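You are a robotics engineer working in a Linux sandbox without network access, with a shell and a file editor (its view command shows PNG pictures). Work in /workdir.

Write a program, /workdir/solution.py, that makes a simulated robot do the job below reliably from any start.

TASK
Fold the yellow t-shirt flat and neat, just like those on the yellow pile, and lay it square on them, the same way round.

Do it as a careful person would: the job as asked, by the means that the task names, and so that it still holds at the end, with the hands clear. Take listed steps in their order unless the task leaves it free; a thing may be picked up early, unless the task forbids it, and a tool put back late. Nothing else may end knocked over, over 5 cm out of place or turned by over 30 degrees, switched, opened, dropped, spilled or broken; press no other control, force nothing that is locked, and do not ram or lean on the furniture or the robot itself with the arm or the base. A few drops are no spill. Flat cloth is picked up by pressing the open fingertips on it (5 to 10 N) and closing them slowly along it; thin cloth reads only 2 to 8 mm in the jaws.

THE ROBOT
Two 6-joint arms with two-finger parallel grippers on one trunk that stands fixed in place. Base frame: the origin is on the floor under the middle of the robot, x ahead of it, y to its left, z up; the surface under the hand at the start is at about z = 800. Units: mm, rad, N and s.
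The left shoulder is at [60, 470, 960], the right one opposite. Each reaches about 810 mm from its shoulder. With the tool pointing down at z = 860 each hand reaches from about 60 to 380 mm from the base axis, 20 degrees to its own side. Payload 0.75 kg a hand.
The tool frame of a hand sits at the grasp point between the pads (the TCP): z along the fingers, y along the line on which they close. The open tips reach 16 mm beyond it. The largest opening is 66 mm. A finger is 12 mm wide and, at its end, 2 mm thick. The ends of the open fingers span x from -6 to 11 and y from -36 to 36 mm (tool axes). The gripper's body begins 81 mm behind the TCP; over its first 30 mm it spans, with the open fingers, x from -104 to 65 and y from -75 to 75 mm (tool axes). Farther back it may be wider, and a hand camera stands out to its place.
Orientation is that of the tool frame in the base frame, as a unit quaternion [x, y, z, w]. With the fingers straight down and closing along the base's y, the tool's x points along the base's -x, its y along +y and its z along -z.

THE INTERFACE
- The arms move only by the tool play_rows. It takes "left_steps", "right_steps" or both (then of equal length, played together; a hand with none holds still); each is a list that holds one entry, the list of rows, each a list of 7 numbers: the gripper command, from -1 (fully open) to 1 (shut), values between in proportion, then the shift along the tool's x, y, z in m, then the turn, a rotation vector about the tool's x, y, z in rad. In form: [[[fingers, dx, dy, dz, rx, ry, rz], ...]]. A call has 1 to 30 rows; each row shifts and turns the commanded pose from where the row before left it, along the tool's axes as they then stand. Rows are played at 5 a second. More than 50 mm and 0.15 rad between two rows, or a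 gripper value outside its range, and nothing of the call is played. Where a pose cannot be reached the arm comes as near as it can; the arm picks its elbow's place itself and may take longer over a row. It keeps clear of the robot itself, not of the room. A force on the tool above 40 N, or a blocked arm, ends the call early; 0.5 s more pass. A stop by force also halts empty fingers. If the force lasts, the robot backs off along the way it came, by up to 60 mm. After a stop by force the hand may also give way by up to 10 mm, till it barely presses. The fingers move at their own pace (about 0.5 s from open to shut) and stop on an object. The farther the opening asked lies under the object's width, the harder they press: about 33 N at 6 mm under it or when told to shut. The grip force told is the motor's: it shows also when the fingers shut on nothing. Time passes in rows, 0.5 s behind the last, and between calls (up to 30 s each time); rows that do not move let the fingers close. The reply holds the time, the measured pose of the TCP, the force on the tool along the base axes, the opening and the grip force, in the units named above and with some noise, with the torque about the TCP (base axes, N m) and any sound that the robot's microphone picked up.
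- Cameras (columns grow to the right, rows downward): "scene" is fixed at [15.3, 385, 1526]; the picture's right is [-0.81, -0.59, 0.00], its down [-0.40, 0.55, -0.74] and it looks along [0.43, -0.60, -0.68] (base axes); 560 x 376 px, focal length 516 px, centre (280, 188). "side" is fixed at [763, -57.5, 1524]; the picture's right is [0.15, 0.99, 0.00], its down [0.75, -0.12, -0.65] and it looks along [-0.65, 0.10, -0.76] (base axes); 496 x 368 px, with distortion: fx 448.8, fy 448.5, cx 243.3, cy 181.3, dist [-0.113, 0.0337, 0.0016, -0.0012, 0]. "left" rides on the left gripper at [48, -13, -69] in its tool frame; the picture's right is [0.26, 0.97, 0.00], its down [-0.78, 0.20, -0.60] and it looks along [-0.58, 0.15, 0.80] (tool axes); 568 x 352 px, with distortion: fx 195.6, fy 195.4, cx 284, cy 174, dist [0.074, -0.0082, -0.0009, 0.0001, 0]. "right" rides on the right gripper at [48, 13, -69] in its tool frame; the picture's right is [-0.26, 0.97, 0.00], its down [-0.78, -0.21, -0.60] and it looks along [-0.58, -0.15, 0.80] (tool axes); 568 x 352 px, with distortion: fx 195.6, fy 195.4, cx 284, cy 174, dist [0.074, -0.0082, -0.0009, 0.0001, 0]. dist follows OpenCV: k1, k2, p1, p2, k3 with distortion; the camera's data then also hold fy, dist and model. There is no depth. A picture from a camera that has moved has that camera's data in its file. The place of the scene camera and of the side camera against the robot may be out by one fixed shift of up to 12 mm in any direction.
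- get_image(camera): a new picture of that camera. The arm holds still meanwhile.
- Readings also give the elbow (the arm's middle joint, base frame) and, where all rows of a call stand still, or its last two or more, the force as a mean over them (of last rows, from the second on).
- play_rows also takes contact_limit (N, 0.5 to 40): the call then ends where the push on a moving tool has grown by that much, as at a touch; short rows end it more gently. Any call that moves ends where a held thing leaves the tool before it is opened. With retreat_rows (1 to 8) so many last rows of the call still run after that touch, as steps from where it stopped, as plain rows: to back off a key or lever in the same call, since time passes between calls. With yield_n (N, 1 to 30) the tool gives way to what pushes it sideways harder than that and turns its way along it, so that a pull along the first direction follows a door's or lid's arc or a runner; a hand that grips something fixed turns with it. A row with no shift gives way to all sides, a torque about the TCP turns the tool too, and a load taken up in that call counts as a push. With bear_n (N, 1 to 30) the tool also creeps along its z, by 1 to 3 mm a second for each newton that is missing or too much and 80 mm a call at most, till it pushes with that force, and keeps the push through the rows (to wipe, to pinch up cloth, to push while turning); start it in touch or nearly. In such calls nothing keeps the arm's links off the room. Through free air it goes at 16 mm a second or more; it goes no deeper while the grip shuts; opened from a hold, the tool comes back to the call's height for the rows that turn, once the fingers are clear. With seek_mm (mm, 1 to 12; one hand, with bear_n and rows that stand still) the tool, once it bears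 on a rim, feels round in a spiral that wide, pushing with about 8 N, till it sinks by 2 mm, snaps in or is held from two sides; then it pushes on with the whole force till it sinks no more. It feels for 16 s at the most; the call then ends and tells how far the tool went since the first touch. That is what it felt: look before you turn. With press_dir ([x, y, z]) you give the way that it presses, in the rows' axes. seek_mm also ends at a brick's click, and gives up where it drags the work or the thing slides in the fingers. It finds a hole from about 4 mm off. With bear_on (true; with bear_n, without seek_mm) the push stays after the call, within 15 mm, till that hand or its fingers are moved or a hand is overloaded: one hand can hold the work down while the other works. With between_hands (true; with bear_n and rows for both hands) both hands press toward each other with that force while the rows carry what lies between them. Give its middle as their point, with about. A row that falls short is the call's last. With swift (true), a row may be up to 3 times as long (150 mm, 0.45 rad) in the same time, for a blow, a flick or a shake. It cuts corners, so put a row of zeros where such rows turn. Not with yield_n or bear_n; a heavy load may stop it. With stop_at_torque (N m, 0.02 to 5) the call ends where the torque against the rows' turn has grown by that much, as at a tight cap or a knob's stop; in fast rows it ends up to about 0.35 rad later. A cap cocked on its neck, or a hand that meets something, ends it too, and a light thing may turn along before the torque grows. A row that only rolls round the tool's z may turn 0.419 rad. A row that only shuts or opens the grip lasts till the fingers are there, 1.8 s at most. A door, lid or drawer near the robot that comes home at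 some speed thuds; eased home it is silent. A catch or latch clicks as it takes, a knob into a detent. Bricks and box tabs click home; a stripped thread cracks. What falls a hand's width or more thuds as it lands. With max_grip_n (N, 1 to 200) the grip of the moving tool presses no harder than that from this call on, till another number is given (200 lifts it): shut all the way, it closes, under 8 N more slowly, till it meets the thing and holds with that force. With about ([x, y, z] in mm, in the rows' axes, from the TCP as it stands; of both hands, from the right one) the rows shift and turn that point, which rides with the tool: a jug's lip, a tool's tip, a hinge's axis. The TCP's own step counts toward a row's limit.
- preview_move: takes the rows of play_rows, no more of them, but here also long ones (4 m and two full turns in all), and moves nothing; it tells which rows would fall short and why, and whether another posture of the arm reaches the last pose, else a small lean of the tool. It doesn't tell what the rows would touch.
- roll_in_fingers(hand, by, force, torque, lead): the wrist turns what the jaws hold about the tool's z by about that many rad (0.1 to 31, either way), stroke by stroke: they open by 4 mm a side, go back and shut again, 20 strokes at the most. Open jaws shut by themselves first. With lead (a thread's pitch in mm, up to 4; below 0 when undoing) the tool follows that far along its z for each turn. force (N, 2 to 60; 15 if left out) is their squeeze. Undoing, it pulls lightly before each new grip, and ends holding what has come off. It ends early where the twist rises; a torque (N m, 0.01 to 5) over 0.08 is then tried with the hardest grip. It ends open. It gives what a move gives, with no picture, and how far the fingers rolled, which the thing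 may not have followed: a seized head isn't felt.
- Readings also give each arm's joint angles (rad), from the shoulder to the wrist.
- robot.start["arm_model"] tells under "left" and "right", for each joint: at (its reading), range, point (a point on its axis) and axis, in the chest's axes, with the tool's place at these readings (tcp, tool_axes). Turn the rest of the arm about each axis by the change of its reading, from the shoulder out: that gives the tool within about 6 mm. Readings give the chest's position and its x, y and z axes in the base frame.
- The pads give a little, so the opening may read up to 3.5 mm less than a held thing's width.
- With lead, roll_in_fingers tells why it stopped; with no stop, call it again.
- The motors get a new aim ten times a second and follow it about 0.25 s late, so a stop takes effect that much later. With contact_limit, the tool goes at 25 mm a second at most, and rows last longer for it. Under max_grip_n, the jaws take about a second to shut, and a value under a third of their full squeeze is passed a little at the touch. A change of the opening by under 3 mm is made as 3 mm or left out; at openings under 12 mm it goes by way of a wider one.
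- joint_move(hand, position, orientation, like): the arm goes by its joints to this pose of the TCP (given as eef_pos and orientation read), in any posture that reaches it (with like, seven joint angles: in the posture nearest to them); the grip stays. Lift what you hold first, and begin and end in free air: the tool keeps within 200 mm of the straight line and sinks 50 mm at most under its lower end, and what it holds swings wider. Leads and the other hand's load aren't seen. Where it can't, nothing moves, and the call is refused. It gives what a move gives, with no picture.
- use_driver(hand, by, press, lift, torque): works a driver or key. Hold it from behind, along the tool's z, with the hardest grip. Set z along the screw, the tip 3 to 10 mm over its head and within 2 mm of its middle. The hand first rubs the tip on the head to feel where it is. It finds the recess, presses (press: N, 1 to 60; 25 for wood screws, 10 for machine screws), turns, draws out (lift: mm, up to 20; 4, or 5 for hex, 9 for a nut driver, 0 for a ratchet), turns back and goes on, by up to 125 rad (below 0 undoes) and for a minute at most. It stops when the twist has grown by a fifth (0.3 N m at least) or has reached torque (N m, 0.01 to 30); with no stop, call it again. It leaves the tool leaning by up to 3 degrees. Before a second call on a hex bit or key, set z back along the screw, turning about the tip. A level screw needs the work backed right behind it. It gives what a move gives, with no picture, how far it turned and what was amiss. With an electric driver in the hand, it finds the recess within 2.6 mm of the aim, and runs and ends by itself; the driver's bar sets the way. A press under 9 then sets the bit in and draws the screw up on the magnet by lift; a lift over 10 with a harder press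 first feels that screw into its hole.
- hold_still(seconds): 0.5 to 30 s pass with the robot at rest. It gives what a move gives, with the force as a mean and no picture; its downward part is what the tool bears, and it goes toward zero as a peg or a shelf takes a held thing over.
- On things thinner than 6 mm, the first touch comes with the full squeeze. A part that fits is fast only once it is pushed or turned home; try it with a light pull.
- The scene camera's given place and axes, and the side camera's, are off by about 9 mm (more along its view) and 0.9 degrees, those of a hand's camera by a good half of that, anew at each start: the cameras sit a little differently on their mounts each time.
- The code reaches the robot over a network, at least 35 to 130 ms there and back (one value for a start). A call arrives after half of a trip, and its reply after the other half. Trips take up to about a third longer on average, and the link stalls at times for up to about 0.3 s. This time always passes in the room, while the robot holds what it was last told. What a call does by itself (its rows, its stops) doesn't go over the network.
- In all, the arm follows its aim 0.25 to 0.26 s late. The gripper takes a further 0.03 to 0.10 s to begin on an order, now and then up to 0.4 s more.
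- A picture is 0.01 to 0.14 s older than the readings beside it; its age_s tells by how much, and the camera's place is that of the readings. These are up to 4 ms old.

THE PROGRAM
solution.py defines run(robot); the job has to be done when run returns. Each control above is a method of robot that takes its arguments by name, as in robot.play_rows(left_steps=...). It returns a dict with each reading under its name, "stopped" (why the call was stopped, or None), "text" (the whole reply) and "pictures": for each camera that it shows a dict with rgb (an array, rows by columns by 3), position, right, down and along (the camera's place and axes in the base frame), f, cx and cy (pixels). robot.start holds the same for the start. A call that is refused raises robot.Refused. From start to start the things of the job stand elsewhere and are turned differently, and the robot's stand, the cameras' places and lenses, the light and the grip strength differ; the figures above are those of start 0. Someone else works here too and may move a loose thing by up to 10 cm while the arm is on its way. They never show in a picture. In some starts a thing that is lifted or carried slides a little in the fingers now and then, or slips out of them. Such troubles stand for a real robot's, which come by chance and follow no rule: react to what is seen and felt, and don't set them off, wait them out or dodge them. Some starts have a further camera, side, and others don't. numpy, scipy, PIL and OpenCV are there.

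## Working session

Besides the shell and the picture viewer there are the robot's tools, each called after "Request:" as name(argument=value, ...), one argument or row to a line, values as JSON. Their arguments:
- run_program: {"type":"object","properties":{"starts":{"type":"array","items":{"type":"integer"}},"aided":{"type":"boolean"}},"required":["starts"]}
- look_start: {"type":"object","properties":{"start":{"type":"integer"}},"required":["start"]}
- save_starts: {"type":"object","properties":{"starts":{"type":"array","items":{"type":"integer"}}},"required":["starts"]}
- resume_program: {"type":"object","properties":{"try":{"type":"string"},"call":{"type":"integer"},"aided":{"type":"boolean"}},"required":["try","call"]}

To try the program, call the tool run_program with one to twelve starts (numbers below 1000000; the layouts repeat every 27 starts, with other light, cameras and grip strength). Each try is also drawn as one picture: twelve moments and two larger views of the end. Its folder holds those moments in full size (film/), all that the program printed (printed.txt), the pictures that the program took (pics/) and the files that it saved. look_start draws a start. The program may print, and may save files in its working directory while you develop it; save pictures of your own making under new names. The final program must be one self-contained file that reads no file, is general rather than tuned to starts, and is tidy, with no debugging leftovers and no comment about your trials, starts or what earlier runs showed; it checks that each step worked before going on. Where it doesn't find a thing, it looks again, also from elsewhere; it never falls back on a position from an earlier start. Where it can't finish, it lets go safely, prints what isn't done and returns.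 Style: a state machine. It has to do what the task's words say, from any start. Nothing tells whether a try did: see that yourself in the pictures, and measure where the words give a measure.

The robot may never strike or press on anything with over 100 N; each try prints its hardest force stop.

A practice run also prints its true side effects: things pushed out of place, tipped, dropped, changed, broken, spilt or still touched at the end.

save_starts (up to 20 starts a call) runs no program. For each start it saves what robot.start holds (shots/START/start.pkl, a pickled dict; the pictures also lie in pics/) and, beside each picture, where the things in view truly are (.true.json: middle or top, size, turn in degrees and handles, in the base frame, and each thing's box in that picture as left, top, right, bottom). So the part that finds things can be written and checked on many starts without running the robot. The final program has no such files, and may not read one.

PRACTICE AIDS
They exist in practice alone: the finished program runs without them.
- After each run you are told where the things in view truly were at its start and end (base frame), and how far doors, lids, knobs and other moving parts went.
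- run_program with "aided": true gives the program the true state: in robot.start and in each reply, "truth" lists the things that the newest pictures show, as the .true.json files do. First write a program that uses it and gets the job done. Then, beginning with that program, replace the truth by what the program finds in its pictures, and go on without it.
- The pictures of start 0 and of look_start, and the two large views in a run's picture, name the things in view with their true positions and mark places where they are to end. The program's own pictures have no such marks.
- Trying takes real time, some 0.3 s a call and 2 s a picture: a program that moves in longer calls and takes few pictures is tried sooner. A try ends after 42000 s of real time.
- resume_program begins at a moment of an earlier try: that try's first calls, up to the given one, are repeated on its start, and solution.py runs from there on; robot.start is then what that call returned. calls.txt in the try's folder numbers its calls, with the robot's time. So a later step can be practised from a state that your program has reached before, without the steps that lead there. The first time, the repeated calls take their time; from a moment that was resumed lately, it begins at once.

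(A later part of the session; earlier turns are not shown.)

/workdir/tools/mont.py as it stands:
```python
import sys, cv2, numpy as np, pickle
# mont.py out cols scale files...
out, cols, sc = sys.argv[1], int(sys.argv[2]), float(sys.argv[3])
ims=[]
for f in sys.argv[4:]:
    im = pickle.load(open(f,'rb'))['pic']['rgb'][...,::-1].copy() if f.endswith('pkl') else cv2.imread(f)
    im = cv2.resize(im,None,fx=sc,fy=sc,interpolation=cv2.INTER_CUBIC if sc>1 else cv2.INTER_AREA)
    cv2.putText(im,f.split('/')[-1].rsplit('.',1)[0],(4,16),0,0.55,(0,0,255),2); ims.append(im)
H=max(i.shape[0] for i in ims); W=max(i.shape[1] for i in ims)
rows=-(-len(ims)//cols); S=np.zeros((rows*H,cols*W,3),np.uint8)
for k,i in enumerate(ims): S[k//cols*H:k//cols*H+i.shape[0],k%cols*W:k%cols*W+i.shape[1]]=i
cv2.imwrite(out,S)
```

```bash
cd /workdir; cat runs/028_start86/log.txt; ls runs/028_start86; python3 tools/mont.py view/a.png 2 1.4 runs/028_start86/k*.png
```

```text
restored /workdir/runs/027_start86/s109_fold_half.pk 1.0300000000000267
== fold_half call 109 t 142.0
   truth [[394, 154, 813], [473, 152, 809], [382, -231, 807], [468, -206, 819]] neck [445.0, -308.0, 802.0] top 825.0 corners [[335, 162, 806], [334, -295, 804], [539, -305, 807], [536, 156, 805]]
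  #110 rows=7 t=144.2 dt=2.2 wall=1834
      l [522, 151, 847, 0, 0, -6] err=[ 0.8 -0.9  6.5] F=[ 2.3 -0.7  0.8] open=44.6
      r [353, 156, 852, 30, 36, 21] err=[ 0.3 -2.   1.8] F=[-2.  -7.  -0.1] open=49.8   
  #111 rows=3 t=145.3 dt=1.1 wall=1845
      l [520, 153, 794, 0, 0, -6] err=[ 2.  -1.2  8.3] F=[ 0.3  0.3 10.8] open=44.8
      r [351, 153, 799, 30, 36, 21] err=[1.6 2.1 8.2] F=[0.1 1.3 0.4] open=49.8   
  #112 rows=10 t=147.9 dt=2.6 wall=1910
      l [520, 137, 792, 0, 0, -12] err=[ 5.  -1.5 10.5] F=[ 2.7  0.4 13. ] open=3.8
      r [359, 133, 789, 30, 36, 21] err=[-1.2  9.7 14. ] F=[1.9 8.2 7.9] open=5.0   
  #113 rows=11 t=150.8 dt=2.9 wall=1983
      l [522, 235, 1115, 0, 7, -16] err=[ 0.1  1.2 -0.4] F=[-4.6  2.1 -4.1] open=3.6
      r [356, 235, 1115, 0, 53, 62] err=[0.3 0.3 4.4] F=[-0.1 -6.9 -0.9] open=3.2   
  #115 rows=10 t=153.6 dt=2.8 wall=2037
      l [522, 107, 955, -2, 0, -12] err=[ 0.8 -0.4  4.4] F=[-4.3  3.8 -0.5] open=3.6
      r [356, 107, 955, -20, 36, 21] err=[-0.2  1.8  5.8] F=[ 2.6  7.6 -0.2] open=3.2   
   collar -3.754459429001372 expected -9.754459429001372 side 533.0 ahead -7.598705291761576
  #119 rows=6 t=155.6 dt=2.0 wall=2095
      l [514, 50, 840, -3, 0, -12] err=[ 1.8 -0.   4. ] F=[-6.4  4.7 -0.2] open=3.6
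      r [349, 50, 840, -33, 36, 21] err=[0.2 4.1 7.5] F=[-0.2  1.   2.1] open=3.2   
  #121 rows=5 t=157.2 dt=1.6 wall=2135
      l [514, 20, 928, -3, 7, -19] err=[0.5 1.1 0.3] F=[-0.7 -0.1 -1.7] open=29.6
      r [349, 20, 928, -33, 36, 21] err=[-1.7  0.1  3.4] F=[-0.1 -1.1 -1.8] open=30.0   
== check_pack call 121 t 157.2
   truth [[379, 30, 823], [480, -21, 812], [375, 99, 805], [463, 120, 817]] neck [433.0, 17.0, 802.0] top 856.0 corners [[323, 37, 804], [517, -7, 812], [533, 206, 809], [334, 233, 817]]
  #122 rows=6 t=159.0 dt=1.8 wall=2153
      l [262, 135, 1165, 0, 2, -3] err=[-0.6  1.2  2.6] F=[ 0.4  1.2 -2.6] open=65.6
      r [262, -135, 1165, 0, 2, 3] err=[-1.1 -0.8  4.8] F=[-2.3 -3.1 -3.2] open=66.0   
  #125 rows=8 t=161.4 dt=2.4 wall=2163
      l [382, 200, 1115, -90, 4, -3] err=[-0.3  1.1  4. ] F=[-0.7 -1.3  1.8] open=65.6
      r [382, -200, 1115, 90, 4, 3] err=[ 0.4 -0.5  5.9] F=[0.9 0.7 2.1] open=66.0   
   square [428.3 108.2] [-10.5 241.8 229.4  84.5]
== assess call 127 t 161.4
   truth [[379, 30, 823], [480, -21, 812], [375, 99, 805], [463, 120, 817]] neck [433.0, 17.0, 802.0] top 856.0 corners [[323, 37, 804], [517, -7, 812], [533, 206, 809], [334, 233, 817]]
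cal.pk
calls.txt
film
film.png
k114_fold_half_side.png
k116_fold_half_side.png
k120_fold_half_side.png
log.txt
pics
printed.txt
s109_fold_half.pk
s121_check_pack.pk
s127_assess.pk
solution.py
v034_fold_half_left.pkl
v035_fold_half_right.pkl
v036_check_pack_left.pkl
v037_check_pack_right.pkl
v038_check_pack_left.pkl
v039_check_pack_right.pkl
```

View /workdir/view/a.png

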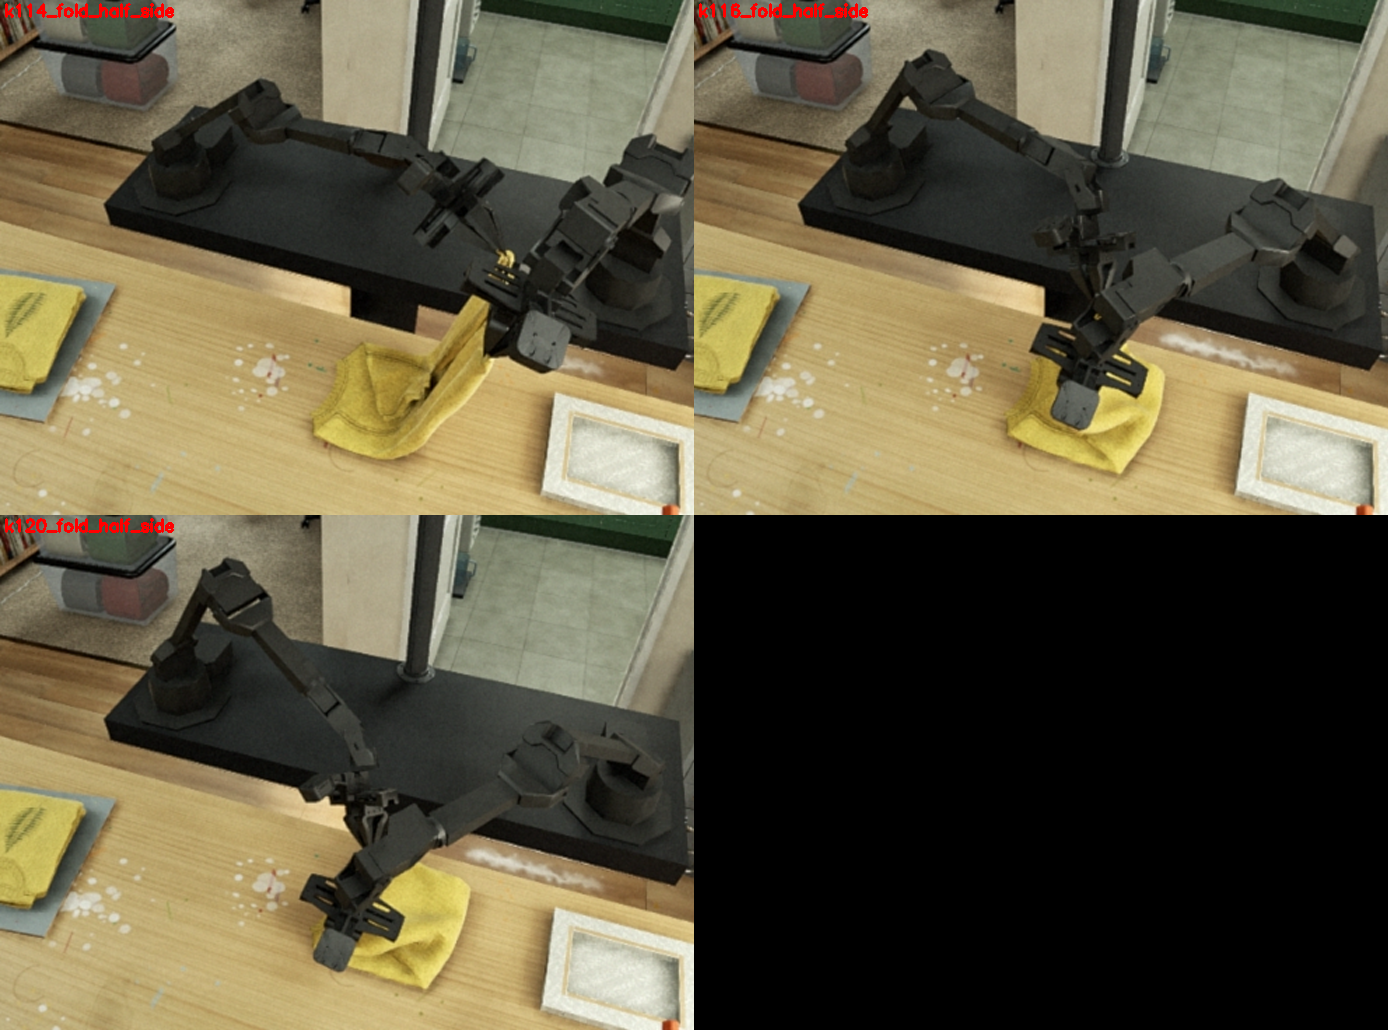

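```bash
cd /workdir; cat tools/hf.py; cat tools/lk.py; python3 tools/lk.py 2 1.3 'runs/028_start86/v03[4-9]*.pkl'
```

```text
"""hf.py RUNS: strip before and pack after the half fold"""
exec(open('/workdir/tools/st.py').read().split("if __name__")[0])
ims=[];lab=[]
for R in sys.argv[1].split(','):
  for d in runs(R):
    F=last_views(d,'check_pack'); F0=last_views(d,'check_strip')
    if not F or not F0: continue
    C=calib(d); row=[]
    for FF,box,h in ((F0,(290,590,-350,190),807),(F,(290,590,-60,270),815)):
        V=[C.correct(load(f)) for f in FF]; G=Grid(*box,1.4); im=photo(V,G,h); ticks(im,G); marks(im,G,FF[-1]); row.append(im)
    ims.append(np.hstack(row)); lab.append(d.split('/')[-1].replace('start',''))
sheet(ims,3,'/workdir/view/a.png',lab)
import sys,glob,pickle,cv2,numpy as np
ims=[]
for pat in sys.argv[3:]:
  for f in sorted(glob.glob(pat)):
    im=pickle.load(open(f,'rb'))['pic']['rgb'][...,::-1].astype(np.uint8).copy(); s=float(sys.argv[2])
    im=cv2.resize(im,None,fx=s,fy=s,interpolation=cv2.INTER_CUBIC); cv2.putText(im,f.split('/')[-2][-2:]+' '+f.split('/')[-1][:-4],(4,16),0,.55,(0,0,255),2); ims.append(im)
n=int(sys.argv[1])
while len(ims)%n: ims.append(ims[0]*0)
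cv2.imwrite('/workdir/view/a.png',np.vstack([np.hstack(ims[i:i+n]) for i in range(0,len(ims),n)]))
```

View /workdir/view/a.png

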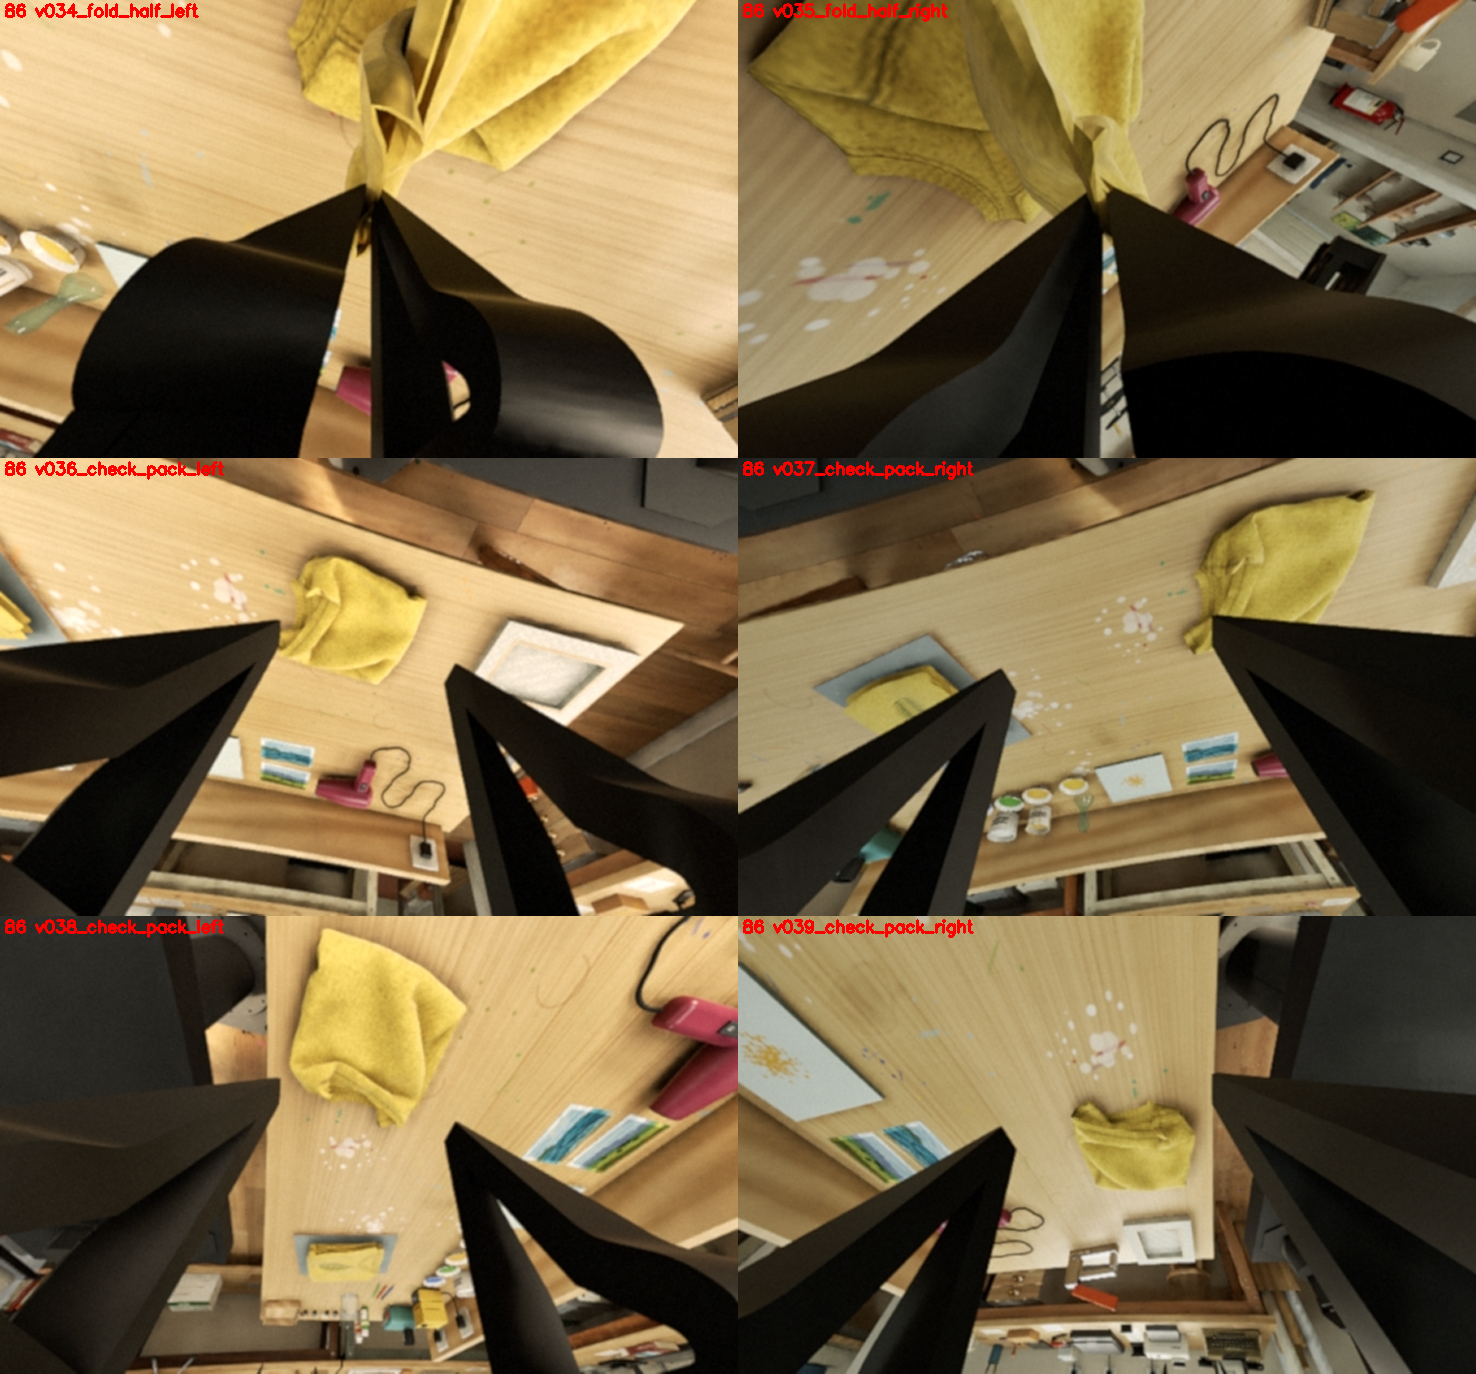

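```bash
cd /workdir; export OMP_NUM_THREADS=1; python3 tools/hf.py 013,014,015,016,021,022,027; python3 -c "
import cv2; print(cv2.imread('/workdir/view/a.png').shape)"
```

```text
(1296, 1866, 3)
```

View /workdir/view/a.png

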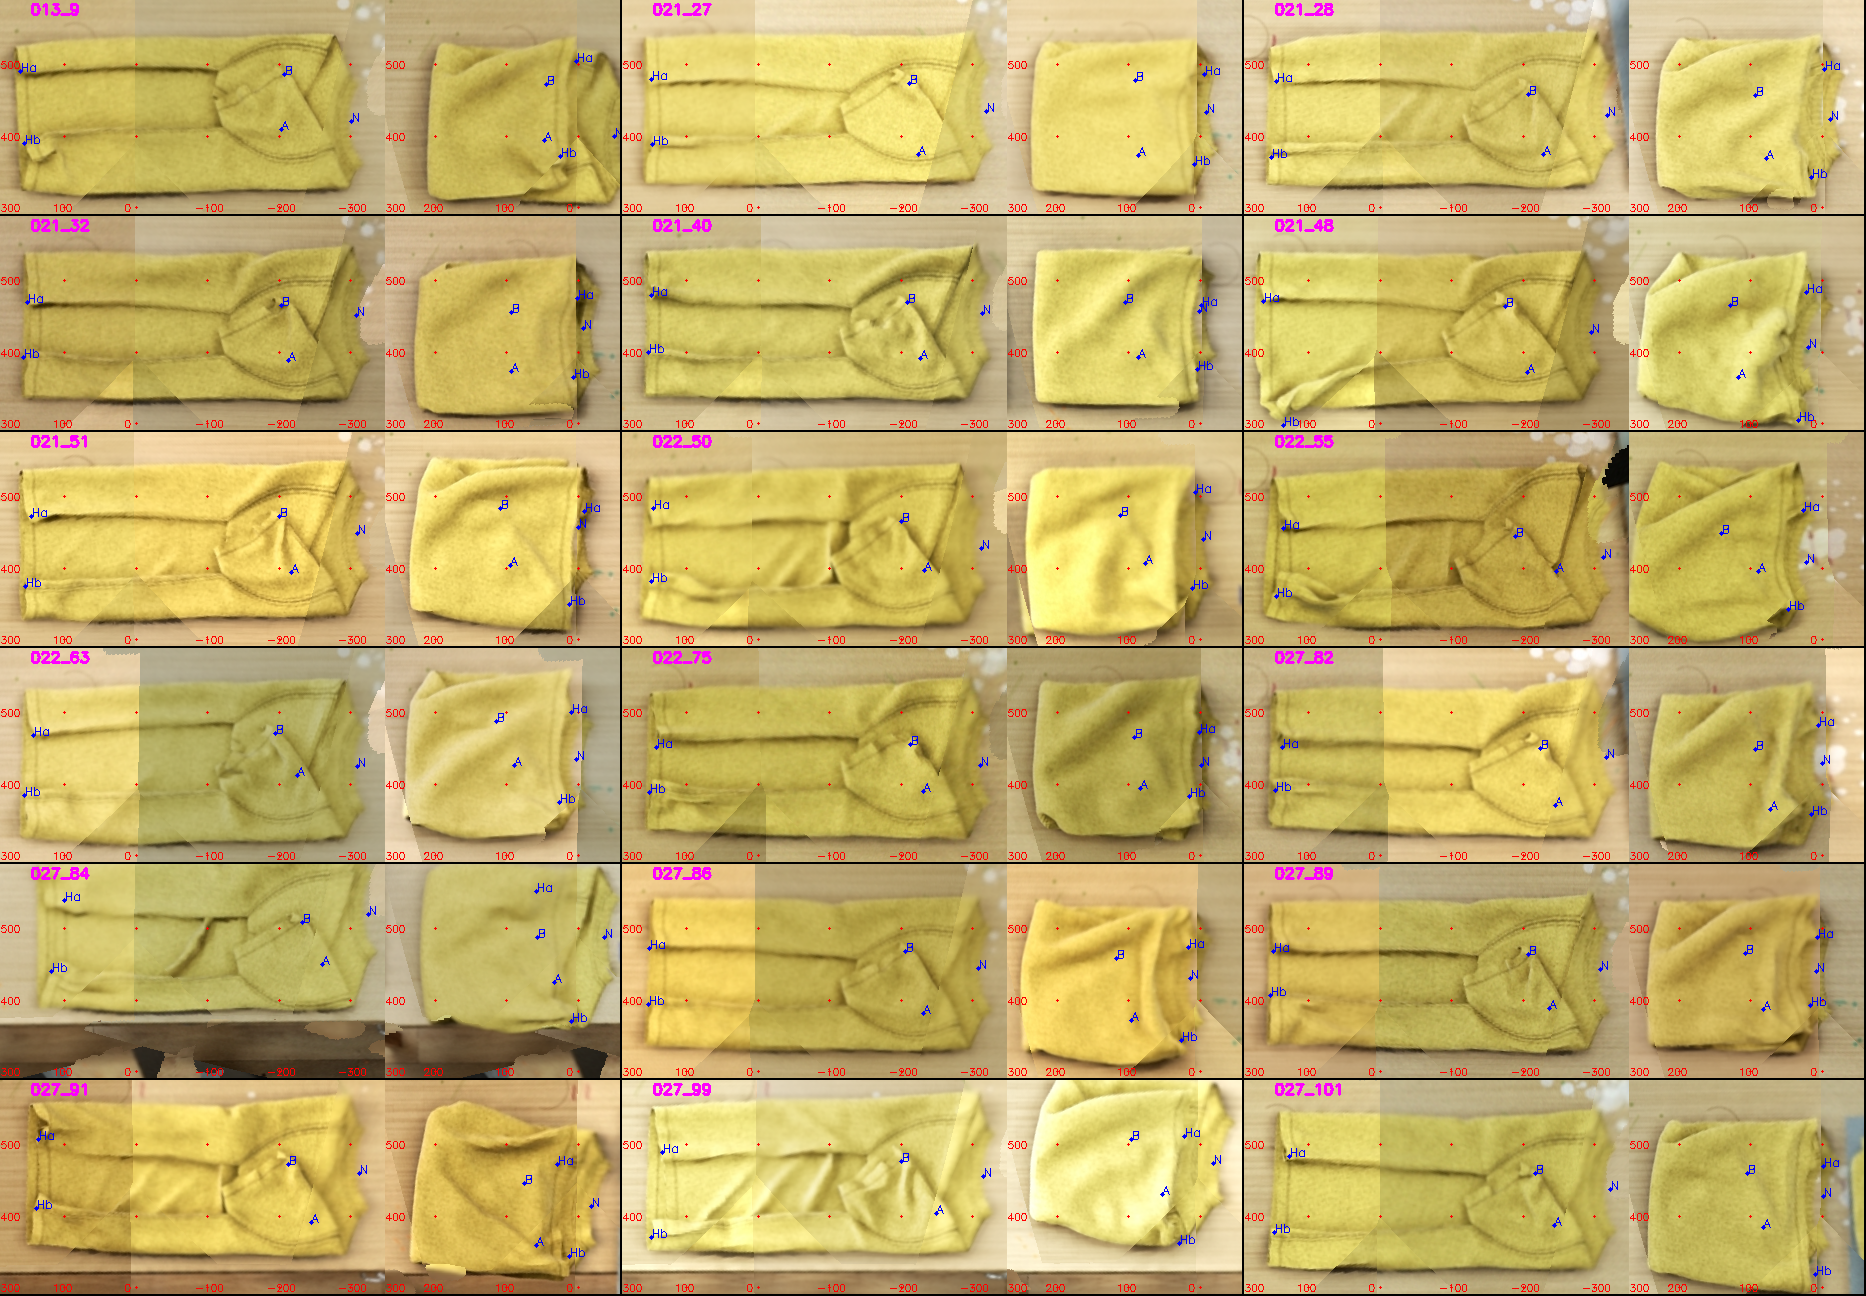

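```bash
cd /workdir; for r in 021_start27 022_start63 027_start86; do echo "=== $r"; sed -n '/    def fold_half/,/    def check_pack/p' runs/$r/solution.py; done; for r in 021_start27 021_start32 021_start40 021_start51 027_start101 027_start86; do echo "== $r"; sed -n '/== fold_half/,/== check_pack/p' runs/$r/log.txt | cut -c1-150 | head -28; done
```

```text
=== 021_start27
    def fold_half(self):
        """Lifts the hem by its corners, which draws the strip to the left, and lays it on the shoulders."""
        arms, way, far = self.arms, -self.box.along, left_of(self.box.along)
        spots = pinch(arms, {'left': Grasp(self.corner(way, far) - way * 19, way, 0, 45.0, (0, 0), 6.0, 6.0),
                             'right': Grasp(self.corner(way, -far) - way * 19, way, 0, 45.0, (20, 40), 0.0, 6.0)})
        middle, line = (spots['left'] + spots['right']) / 2, spots['left'] - spots['right']
        xs = {hand: middle[0] + SIDE[hand] * (np.linalg.norm(line) + 3) / 2 for hand in HANDS}
        held = {hand: arms.goal[hand]._replace(yaw=arms.goal[hand].yaw - heading(line)) for hand in HANDS}
        top = farthest_left(xs['right'])

        def hold(y, height, share):
            return {hand: pose.at((xs[hand], y), TABLE + height, yaw=pose.yaw + share * (folded_over(pose, LEFT) - pose.yaw))
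                    for hand, pose in held.items()}

        arms.shift(HANDS, rise=40.0)
        arms.to(hold((middle[1] + top) / 2, 170, 0.3)).to(hold(top, 315, 0.5)).wait().play()
        check_hold(arms, HANDS)
        for back, height, share in ((0, 255, 0.5), (70, 180, 0.6), (130, 125, 0.8)):
            arms.to(hold(top - back, height, share), STEADY - 40)
        arms.wait().play()
        check_hold(arms, HANDS)
        grid = Grid(xs['right'] - 40, xs['left'] + 40, top - 340, top - 160, 2.0)
        seen = Sight([arms.view(hand) for hand in HANDS], grid).patches(1500.0)
        collar = seen[0].outline[:, 1].min() if seen else top - 258
        LOG('   collar', collar, 'expected', top - 258)
        arms.to(hold(collar + 74, 85, 0.9), SLOW + 40).to(hold(collar + 36, 54, 1.0), SLOW).wait().play()
        check_hold(arms, HANDS)
        release_flap(arms, -LEFT).play()
        return 'check_pack'

    def check_pack(self):
=== 022_start63
    def fold_half(self):
        """Lifts the hem by its corners, which draws the strip to the left, and lays it on the shoulders."""
        arms, way, far = self.arms, -self.box.along, left_of(self.box.along)
        spots = pinch(arms, {'left': Grasp(self.corner(way, far, 22.0) - way * 19, way, 0, 45.0, (0, 0), (6.0, 12.0), 6.0),
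                             'right': Grasp(self.corner(way, -far, 22.0) - way * 19, way, 0, 45.0, (20, 40), meet=6.0)})
        middle, line = (spots['left'] + spots['right']) / 2, spots['left'] - spots['right']
        xs = {hand: middle[0] + SIDE[hand] * (np.linalg.norm(line) + 3) / 2 for hand in HANDS}
        held = {hand: arms.goal[hand]._replace(yaw=arms.goal[hand].yaw - heading(line)) for hand in HANDS}
        top = farthest_left(xs['right'])

        def hold(y, height, share, ahead=0.0):
            return {hand: pose.at((xs[hand] + ahead, y), TABLE + height, yaw=pose.yaw + share * (folded_over(pose, LEFT) - pose.yaw))
                    for hand, pose in held.items()}

        arms.shift(HANDS, rise=40.0)
        arms.to(hold((middle[1] + top) / 2, 170, 0.3)).to(hold(top, 315, 0.5)).wait().play()
        check_hold(arms, HANDS)
        for back, height, share in ((0, 255, 0.5), (70, 180, 0.6), (130, 125, 0.8)):
            arms.to(hold(top - back, height, share), STEADY - 40)
        arms.wait().play()
        check_hold(arms, HANDS)
        collar, side = self.shoulders(np.array([middle[0], top - 258]))
        ahead = np.clip(side - 21 - xs['left'], -25, 25)
        LOG('   collar', collar, 'expected', top - 258, 'side', side, 'ahead', ahead)
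        arms.to(hold(collar + 84, 85, 0.9, ahead), SLOW + 40).to(hold(collar + 47, 48, 1.0, ahead), SLOW).wait().play()
        check_hold(arms, HANDS)
        release_flap(arms, -LEFT).play()
        return 'check_pack'

    def shoulders(self, near):
        """The y of the collar's tips and the x of the far side behind them, seen past the hem that the hands hold."""
        grid = Grid(near[0] - 160, near[0] + 160, near[1] - 80, near[1] + 100, 2.0)
        patches = Sight([self.arms.view(hand) for hand in HANDS], grid, TABLE + 7).patches(1500.0)
        if not patches:
            raise Trouble('the shoulders are not in view')
        collar = patches[0].outline[:, 1].min()
        return collar, near[0] + np.median(patches[0].profile(AHEAD, (near[0], collar), np.arange(32.0, 60.0, 4.0)))

    def check_pack(self):
=== 027_start86
    def fold_half(self):
        """Lifts the hem by its corners, which draws the strip to the left, and lays it on the shoulders."""
        arms, way, far = self.arms, -self.box.along, left_of(self.box.along)
        spots = pinch(arms, {'left': Grasp(self.corner(way, far, 22.0) - way * 21, way, 0, 45.0, (0, 0), (6.0, 12.0), 6.0),
                             'right': Grasp(self.corner(way, -far, 22.0) - way * 28, way, 0, 50.0, (20, 40), meet=6.0)})
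        spots['right'] = spots['right'] + way * 7
        middle, line = (spots['left'] + spots['right']) / 2, spots['left'] - spots['right']
        xs = {hand: middle[0] + SIDE[hand] * (np.linalg.norm(line) + 3) / 2 for hand in HANDS}
        held = {hand: arms.goal[hand]._replace(yaw=arms.goal[hand].yaw - heading(line)) for hand in HANDS}
        top = farthest_left(xs['right'])

        def hold(y, height, share, ahead=0.0):
            return {hand: pose.at((xs[hand] + ahead, y), TABLE + height, yaw=pose.yaw + share * (folded_over(pose, LEFT) - pose.yaw))
                    for hand, pose in held.items()}

        arms.shift(HANDS, rise=40.0)
        arms.to(hold((middle[1] + top) / 2, 170, 0.3)).to(hold(top, 315, 0.5)).wait().play()
        check_hold(arms, HANDS)
        for back, height, share in ((0, 255, 0.5), (70, 180, 0.6), (130, 125, 0.8)):
            arms.to(hold(top - back, height, share), STEADY - 40)
        arms.wait().play()
        check_hold(arms, HANDS)
        collar, side = self.shoulders(np.array([middle[0], top - 258]))
        ahead = np.clip(side - 21 - xs['left'], -10, 10)
        LOG('   collar', collar, 'expected', top - 258, 'side', side, 'ahead', ahead)
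        arms.to(hold(collar + 101, 85, 0.9, ahead), SLOW + 40).to(hold(collar + 65, 48, 1.0, ahead), SLOW).wait().play()
        check_hold(arms, HANDS)
        release_flap(arms, -LEFT).play()
        return 'check_pack'

    def shoulders(self, near):
        """The y of the collar's tips and the x of the far side behind them, seen past the hem that the hands hold."""
        grid = Grid(near[0] - 160, near[0] + 160, near[1] - 80, near[1] + 100, 2.0)
        patches = Sight([self.arms.view(hand) for hand in HANDS], grid, TABLE + 7).patches(1500.0)
        if not patches:
            raise Trouble('the shoulders are not in view')
        collar = patches[0].outline[:, 1].min()
        return collar, near[0] + np.median(patches[0].profile(AHEAD, (near[0], collar), np.arange(32.0, 60.0, 4.0)))

    def check_pack(self):
== 021_start27
== fold_half call 110 t 142.2
   truth [[389, 148, 820], [479, 150, 807], [375, -225, 807], [474, -212, 825]] neck [435.0, -320.0, 802.0] top 825.0 corners [[332, 155, 803], [332, 
   board truth [476.0, -585.0, 804.0] 14.0 top [475.0, -578.0, 840.0] -75.0 seen (array([ 484., -580.]), 14)
  #111 rows=7 t=144.9 dt=2.7 wall=1913
      l [518, 163, 847, 0, 0, -6] err=[ 1.9  0.2 10. ] F=[ 1.1 -0.7  1.2] open=44.6
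      r [352, 165, 852, 30, 36, 21] err=[ 1.6 -2.5 -2.4] F=[-1.5 -4.4  1. ] open=45.1   
  #112 rows=13 t=148.2 dt=3.3 wall=1971
      l [516, 149, 792, 0, 0, -12] err=[ 4.7 -0.6 12.1] F=[ 0.4  2.4 12.9] open=2.9
      r [358, 147, 799, 30, 36, 21] err=[1.2 6.7 8.2] F=[3.3 9.  9.3] open=2.6   
  #113 rows=10 t=150.8 dt=2.6 wall=2036
      l [517, 236, 1115, 0, 5, -15] err=[-0.1  2.4  3.4] F=[-3.8  1.5 -1.5] open=2.7
      r [354, 236, 1115, 0, 52, 60] err=[-2.5  1.9  0.3] F=[-1.1 -6.4  0.1] open=2.2   
  #115 rows=11 t=153.7 dt=2.9 wall=2102
      l [517, 106, 925, 0, 0, -12] err=[-1.1 -0.2  4. ] F=[-5.7  4.1 -2.1] open=2.7
      r [354, 106, 925, -18, 36, 21] err=[-0.2  2.6  1.1] F=[2.7 7.1 0.4] open=2.2   
   collar -15.895576533712642 expected -21.895576533712642
  #119 rows=5 t=155.7 dt=2.0 wall=2162
      l [517, 20, 854, 0, 4, -16] err=[-0.3  1.1  4.5] F=[-6.9  6.1 -0.4] open=2.7
      r [354, 20, 854, -30, 36, 21] err=[-0.1  0.6  0.5] F=[ 2.   5.4 -2.3] open=2.2   
  #121 rows=5 t=157.9 dt=2.2 wall=2213
      l [517, -10, 942, 0, 11, -23] err=[ 1.2 -2.6 12.3] F=[ 5.6 -5.1  1.5] open=29.8
      r [354, -10, 942, -30, 36, 21] err=[ 1.3  0.7 -1. ] F=[ 0.4 -1.  -1.5] open=30.2   
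== check_pack call 121 t 157.9
== 021_start32
== fold_half call 92 t 118.6
   truth [[392, 158, 813], [470, 152, 809], [389, -213, 807], [466, -203, 823]] neck [451.0, -308.0, 802.0] top 827.0 corners [[335, 162, 802], [338, 
   board truth [527.0, -568.0, 804.0] 10.0 top [527.0, -561.0, 840.0] -79.0 seen (array([ 520., -572.]), 9)
  #93 rows=7 t=121.3 dt=2.7 wall=1522
      l [518, 160, 847, 1, 0, -6] err=[ 2.1 -0.8  5.9] F=[ 0.4 -0.7  1.2] open=44.9
      r [355, 165, 852, 31, 36, 22] err=[-0.4 -1.7  1.6] F=[-0.3 -4.1  0.9] open=44.6   
  #94 rows=13 t=124.6 dt=3.3 wall=1599
      l [515, 145, 792, 1, 0, -12] err=[ 6.5 -1.3 12.8] F=[ 1.7  0.9 13.9] open=3.0
      r [362, 148, 799, 31, 36, 22] err=[-0.7  9.   9.8] F=[1.7 9.1 9.1] open=2.1   
  #95 rows=11 t=127.5 dt=2.9 wall=1678
      l [517, 235, 1115, 0, 6, -15] err=[-1.6  2.5  1. ] F=[-5.2  3.  -3.9] open=2.3
      r [358, 235, 1115, 0, 52, 61] err=[-0.9 -1.4  2.7] F=[-2.3 -5.1 -0.1] open=2.1   
  #97 rows=11 t=130.5 dt=3.0 wall=1750
      l [517, 105, 925, -2, 0, -12] err=[-0.5 -0.9  3.6] F=[-6.5  4.3 -0.1] open=2.3
      r [358, 105, 925, -20, 36, 22] err=[-1.5  0.3  3.4] F=[2.2 6.1 0.4] open=2.1   
   collar -21.36397820619038 expected -23.36397820619038
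  #101 rows=5 t=132.5 dt=2.0 wall=1802
      l [517, 15, 854, -3, 5, -16] err=[ 2.1 -1.3  5.4] F=[ 1.1 -0.7  1.4] open=2.3
      r [358, 15, 854, -33, 36, 22] err=[-1.5  2.3  2.1] F=[ 1.5  4.  -1.4] open=2.1   
  #103 rows=5 t=134.4 dt=1.9 wall=1844
      l [517, -15, 942, -3, 13, -25] err=[-1.  -0.5  5.2] F=[ 3.5 -3.9 -0.5] open=30.4
      r [358, -15, 942, -33, 36, 22] err=[ 0.1 -1.8  1.7] F=[-0.3  0.  -2.3] open=29.9   
== check_pack call 103 t 134.4
== 021_start40
== fold_half call 95 t 119.1
   truth [[399, 154, 815], [479, 150, 818], [391, -227, 806], [469, -209, 821]] neck [454.0, -314.0, 802.0] top 829.0 corners [[341, 159, 802], [342, 
   board truth [467.0, -686.0, 804.0] -1.0 top [468.0, -679.0, 840.0] -90.0 seen (array([ 462., -684.]), -2)
  #96 rows=7 t=121.8 dt=2.7 wall=1573
      l [520, 163, 847, 1, 0, -6] err=[ 0.2 -1.4  5.8] F=[ 1.  -0.9  1.5] open=45.1
      r [357, 163, 852, 31, 36, 21] err=[4.9 1.7 0.5] F=[0.5 1.3 0.7] open=45.1   
  #97 rows=13 t=125.5 dt=3.7 wall=1674
      l [518, 149, 792, 1, 0, -12] err=[ 3.8 -1.5  9.2] F=[2.5 0.9 7.9] open=4.8
      r [364, 146, 799, 31, 36, 21] err=[ 4.1  6.8 10. ] F=[ 1.9  5.7 10.3] open=2.9   
  #98 rows=10 t=128.1 dt=2.6 wall=1746
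      l [519, 234, 1115, 0, 5, -15] err=[1.1 2.  1.8] F=[-5.5  1.8 -4.4] open=4.6
      r [360, 234, 1115, 0, 53, 60] err=[ 0.8  0.9 -2. ] F=[-1.3 -5.7 -0.1] open=2.6   
  #100 rows=11 t=130.9 dt=2.8 wall=1814
      l [519, 104, 925, 0, 0, -12] err=[ 0.4 -2.4  5.1] F=[-5.5  3.9 -0.7] open=4.6
      r [360, 104, 925, -18, 36, 21] err=[ 3.3 -0.2  0.5] F=[ 2.6  6.8 -0.8] open=2.6   
   collar -10.362340239428136 expected -24.362340239428136
  #104 rows=5 t=132.7 dt=1.8 wall=1872
      l [519, 26, 854, 0, 4, -16] err=[ 0.1 -0.1  6.3] F=[ 0.  -0.4  0.9] open=4.6
      r [360, 26, 854, -30, 36, 21] err=[2.2 0.6 0.8] F=[ 1.4  4.1 -2.4] open=2.6   
  #106 rows=5 t=134.4 dt=1.7 wall=1902
      l [519, -4, 942, 0, 11, -23] err=[0.3 1.3 3.8] F=[ 0.7 -0.1 -1.8] open=29.5
      r [360, -4, 942, -30, 36, 21] err=[ 1.8 -2.   0. ] F=[ 0.3  0.7 -0.7] open=29.5   
== check_pack call 106 t 134.4
== 021_start51
== fold_half call 110 t 145.2
   truth [[375, 155, 815], [473, 147, 806], [394, -218, 810], [473, -201, 818]] neck [449.0, -310.0, 802.0] top 824.0 corners [[332, 159, 803], [338, 
   board truth [504.0, -598.0, 804.0] 7.0 top [504.0, -591.0, 840.0] -81.0 seen (array([ 500., -598.]), 7)
  #111 rows=7 t=148.0 dt=2.8 wall=1996
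      l [518, 166, 847, 1, 0, -6] err=[-0.3 -1.9  5.3] F=[1.8 0.1 0.8] open=44.9
      r [349, 166, 852, 31, 36, 22] err=[ 0.6 -0.6  3.4] F=[-0.6 -0.3  0.8] open=45.1   
  #112 rows=13 t=151.3 dt=3.3 wall=2065
      l [515, 151, 792, 1, 0, -12] err=[ 3.6 -1.9 10.4] F=[ 1.8  1.9 13.6] open=4.4
      r [356, 149, 799, 31, 36, 22] err=[-0.1  8.7 11.1] F=[1.5 7.5 9.2] open=2.5   
  #113 rows=10 t=154.1 dt=2.8 wall=2146
      l [517, 237, 1115, 0, 4, -14] err=[-0.7  0.3  3.4] F=[-2.1  0.3 -1.3] open=4.4
      r [352, 237, 1115, 0, 52, 61] err=[-1.1  0.1  1.3] F=[-0.4 -4.   0.5] open=2.3   
  #115 rows=11 t=157.1 dt=3.0 wall=2253
      l [517, 107, 925, -1, 0, -12] err=[-1.6 -1.2  4.4] F=[-4.6  4.1 -1. ] open=4.4
      r [352, 107, 925, -19, 36, 22] err=[-0.7  1.8  0. ] F=[ 2.5  5.7 -1.1] open=2.3   
   collar -16.85632040532846 expected -20.85632040532846
  #119 rows=5 t=159.2 dt=2.1 wall=2340
      l [517, 19, 854, -1, 5, -16] err=[ 0.4 -1.6  4.5] F=[-0.3  0.   0.9] open=4.4
      r [352, 19, 854, -31, 36, 22] err=[-0.2  1.  -0.2] F=[ 1.8  4.6 -1.1] open=2.3   
  #121 rows=5 t=161.0 dt=1.8 wall=2392
      l [517, -11, 942, -1, 11, -23] err=[ 0.7 -0.8  5.7] F=[ 0.2  0.4 -1.4] open=30.4
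      r [352, -11, 942, -31, 36, 22] err=[-0.2 -0.4 -1.9] F=[ 0.  -0.3 -2.1] open=30.1   
== check_pack call 121 t 161.0
== 027_start101
== fold_half call 98 t 126.0
   truth [[377, 148, 811], [484, 127, 810], [387, -244, 809], [460, -218, 823]] neck [437.0, -323.0, 802.0] top 825.0 corners [[336, 151, 812], [327, 
   board truth [476.0, -521.0, 804.0] 7.0 top [476.0, -514.0, 840.0] -82.0 seen (array([ 480., -514.]), 7)
  #99 rows=7 t=128.7 dt=2.7 wall=2515
      l [526, 145, 847, 1, 0, -6] err=[ 1.7 -1.   4.9] F=[ 1.2 -0.8  1. ] open=45.0
      r [345, 154, 851, 31, 31, 18] err=[-0.1  0.8  8.9] F=[1.  1.6 1.2] open=50.0   
  #100 rows=3 t=130.0 dt=1.3 wall=2540
      l [524, 147, 794, 1, 0, -6] err=[ 1.8 -1.4  9.2] F=[-2.3  2.4 16. ] open=45.2
      r [343, 151, 798, 31, 31, 18] err=[2.5 3.7 9.4] F=[0.  1.1 2.7] open=50.0   
  #101 rows=10 t=132.7 dt=2.7 wall=2666
      l [524, 131, 792, 1, 0, -12] err=[ 5.9 -1.  11.4] F=[ 2.1  0.8 14.1] open=4.8
      r [352, 132, 791, 31, 31, 18] err=[ 0.6  9.4 15.6] F=[ 3.1  8.3 10.6] open=4.0   
  #102 rows=11 t=135.5 dt=2.8 wall=2789
      l [526, 239, 1115, 0, 7, -16] err=[0.5 1.5 0.3] F=[-6.5  2.5 -4.5] open=4.5
      r [348, 239, 1115, 0, 49, 63] err=[-2.  -1.4  4.1] F=[-1.3 -6.2 -0.2] open=3.8   
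  #104 rows=11 t=138.4 dt=2.9 wall=2905
      l [526, 109, 925, -3, 0, -12] err=[-0.4  0.9 -0.5] F=[-5.1  4.7 -0.8] open=4.2
      r [348, 109, 925, -21, 31, 18] err=[-0.2 -0.1  4.8] F=[2.9 6.5 0.5] open=3.8   
   collar -3.3151459279066557 expected -19.315145927906656 side 550.9069093220733 ahead 4.1742903574888715
  #108 rows=5 t=140.3 dt=1.9 wall=2988
      l [530, 62, 848, -4, 2, -13] err=[ 1.8 -0.6  1.7] F=[-6.6  5.3 -0.2] open=4.2
      r [352, 62, 848, -34, 31, 18] err=[-0.  -0.2  4.8] F=[ 1.8  5.6 -2. ] open=3.8   
  #110 rows=5 t=142.0 dt=1.7 wall=3048
      l [530, 32, 936, -4, 9, -20] err=[0.2 0.1 2.4] F=[ 0.9 -0.2 -1.6] open=30.2
      r [352, 32, 936, -34, 31, 18] err=[-2.9 -3.4  4.1] F=[-0.4 -0.1 -1.2] open=29.8   
== check_pack call 110 t 142.0
== 027_start86
== fold_half call 109 t 141.9
   truth [[394, 154, 813], [473, 152, 809], [382, -231, 807], [468, -206, 819]] neck [445.0, -308.0, 802.0] top 825.0 corners [[335, 162, 806], [334, 
   board truth [527.0, -568.0, 804.0] 10.0 top [527.0, -561.0, 840.0] -79.0 seen (array([ 522., -576.]), 9)
  #110 rows=7 t=144.4 dt=2.5 wall=3082
      l [522, 151, 847, 0, 0, -6] err=[0.8 0.1 6.3] F=[ 0.9 -0.8  1.6] open=44.6
      r [353, 156, 852, 30, 36, 21] err=[ 0.5 -1.7  2.1] F=[-1.3 -6.1  1. ] open=49.8   
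  #111 rows=3 t=145.7 dt=1.3 wall=3103
      l [520, 153, 794, 0, 0, -6] err=[ 2.7 -0.6  8.2] F=[ 1.9  0.3 11.2] open=44.8
      r [351, 153, 799, 30, 36, 21] err=[1.6 2.4 7.6] F=[0.7 1.7 1.2] open=49.8   
  #112 rows=10 t=148.3 dt=2.6 wall=3194
      l [520, 137, 792, 0, 0, -12] err=[ 5.5 -1.1 11. ] F=[ 3.   0.8 12.7] open=4.0
      r [359, 133, 790, 30, 36, 21] err=[-1.7  9.7 13.4] F=[2.4 8.5 9.2] open=4.8   
  #113 rows=11 t=151.1 dt=2.8 wall=3299
      l [522, 235, 1115, 0, 7, -16] err=[ 0.2  1.7 -1.3] F=[-5.4  2.4 -5.3] open=4.0
      r [356, 235, 1115, 0, 53, 62] err=[-0.3  0.2  3. ] F=[-0.7 -6.  -0.3] open=4.4   
  #115 rows=11 t=153.9 dt=2.8 wall=3410
      l [522, 105, 925, -2, 0, -12] err=[ 0.2 -0.2  3.4] F=[-6.3  5.  -1.2] open=4.0
      r [356, 105, 925, -20, 36, 21] err=[-1.5  2.8  4.8] F=[ 1.4  6.6 -0.5] open=4.2   
   collar -4.754459429001372 expected -22.754459429001372 side 527.0 ahead -10.0
  #119 rows=5 t=155.8 dt=1.9 wall=3481
      l [512, 60, 848, -3, 0, -12] err=[-0.2  0.7  4.4] F=[-6.6  4.7 -1.4] open=4.0
      r [346, 60, 848, -33, 36, 21] err=[-0.7  3.8  4.9] F=[ 1.2  4.3 -1.4] open=4.2   
  #121 rows=5 t=157.5 dt=1.7 wall=3543
      l [512, 30, 936, -3, 6, -18] err=[1.6 0.7 5.6] F=[ 0.   1.2 -1.9] open=29.8
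      r [346, 30, 936, -33, 36, 21] err=[-2.3 -0.4  4. ] F=[-0.4  0.4 -2. ] open=30.4   
== check_pack call 121 t 157.5
```

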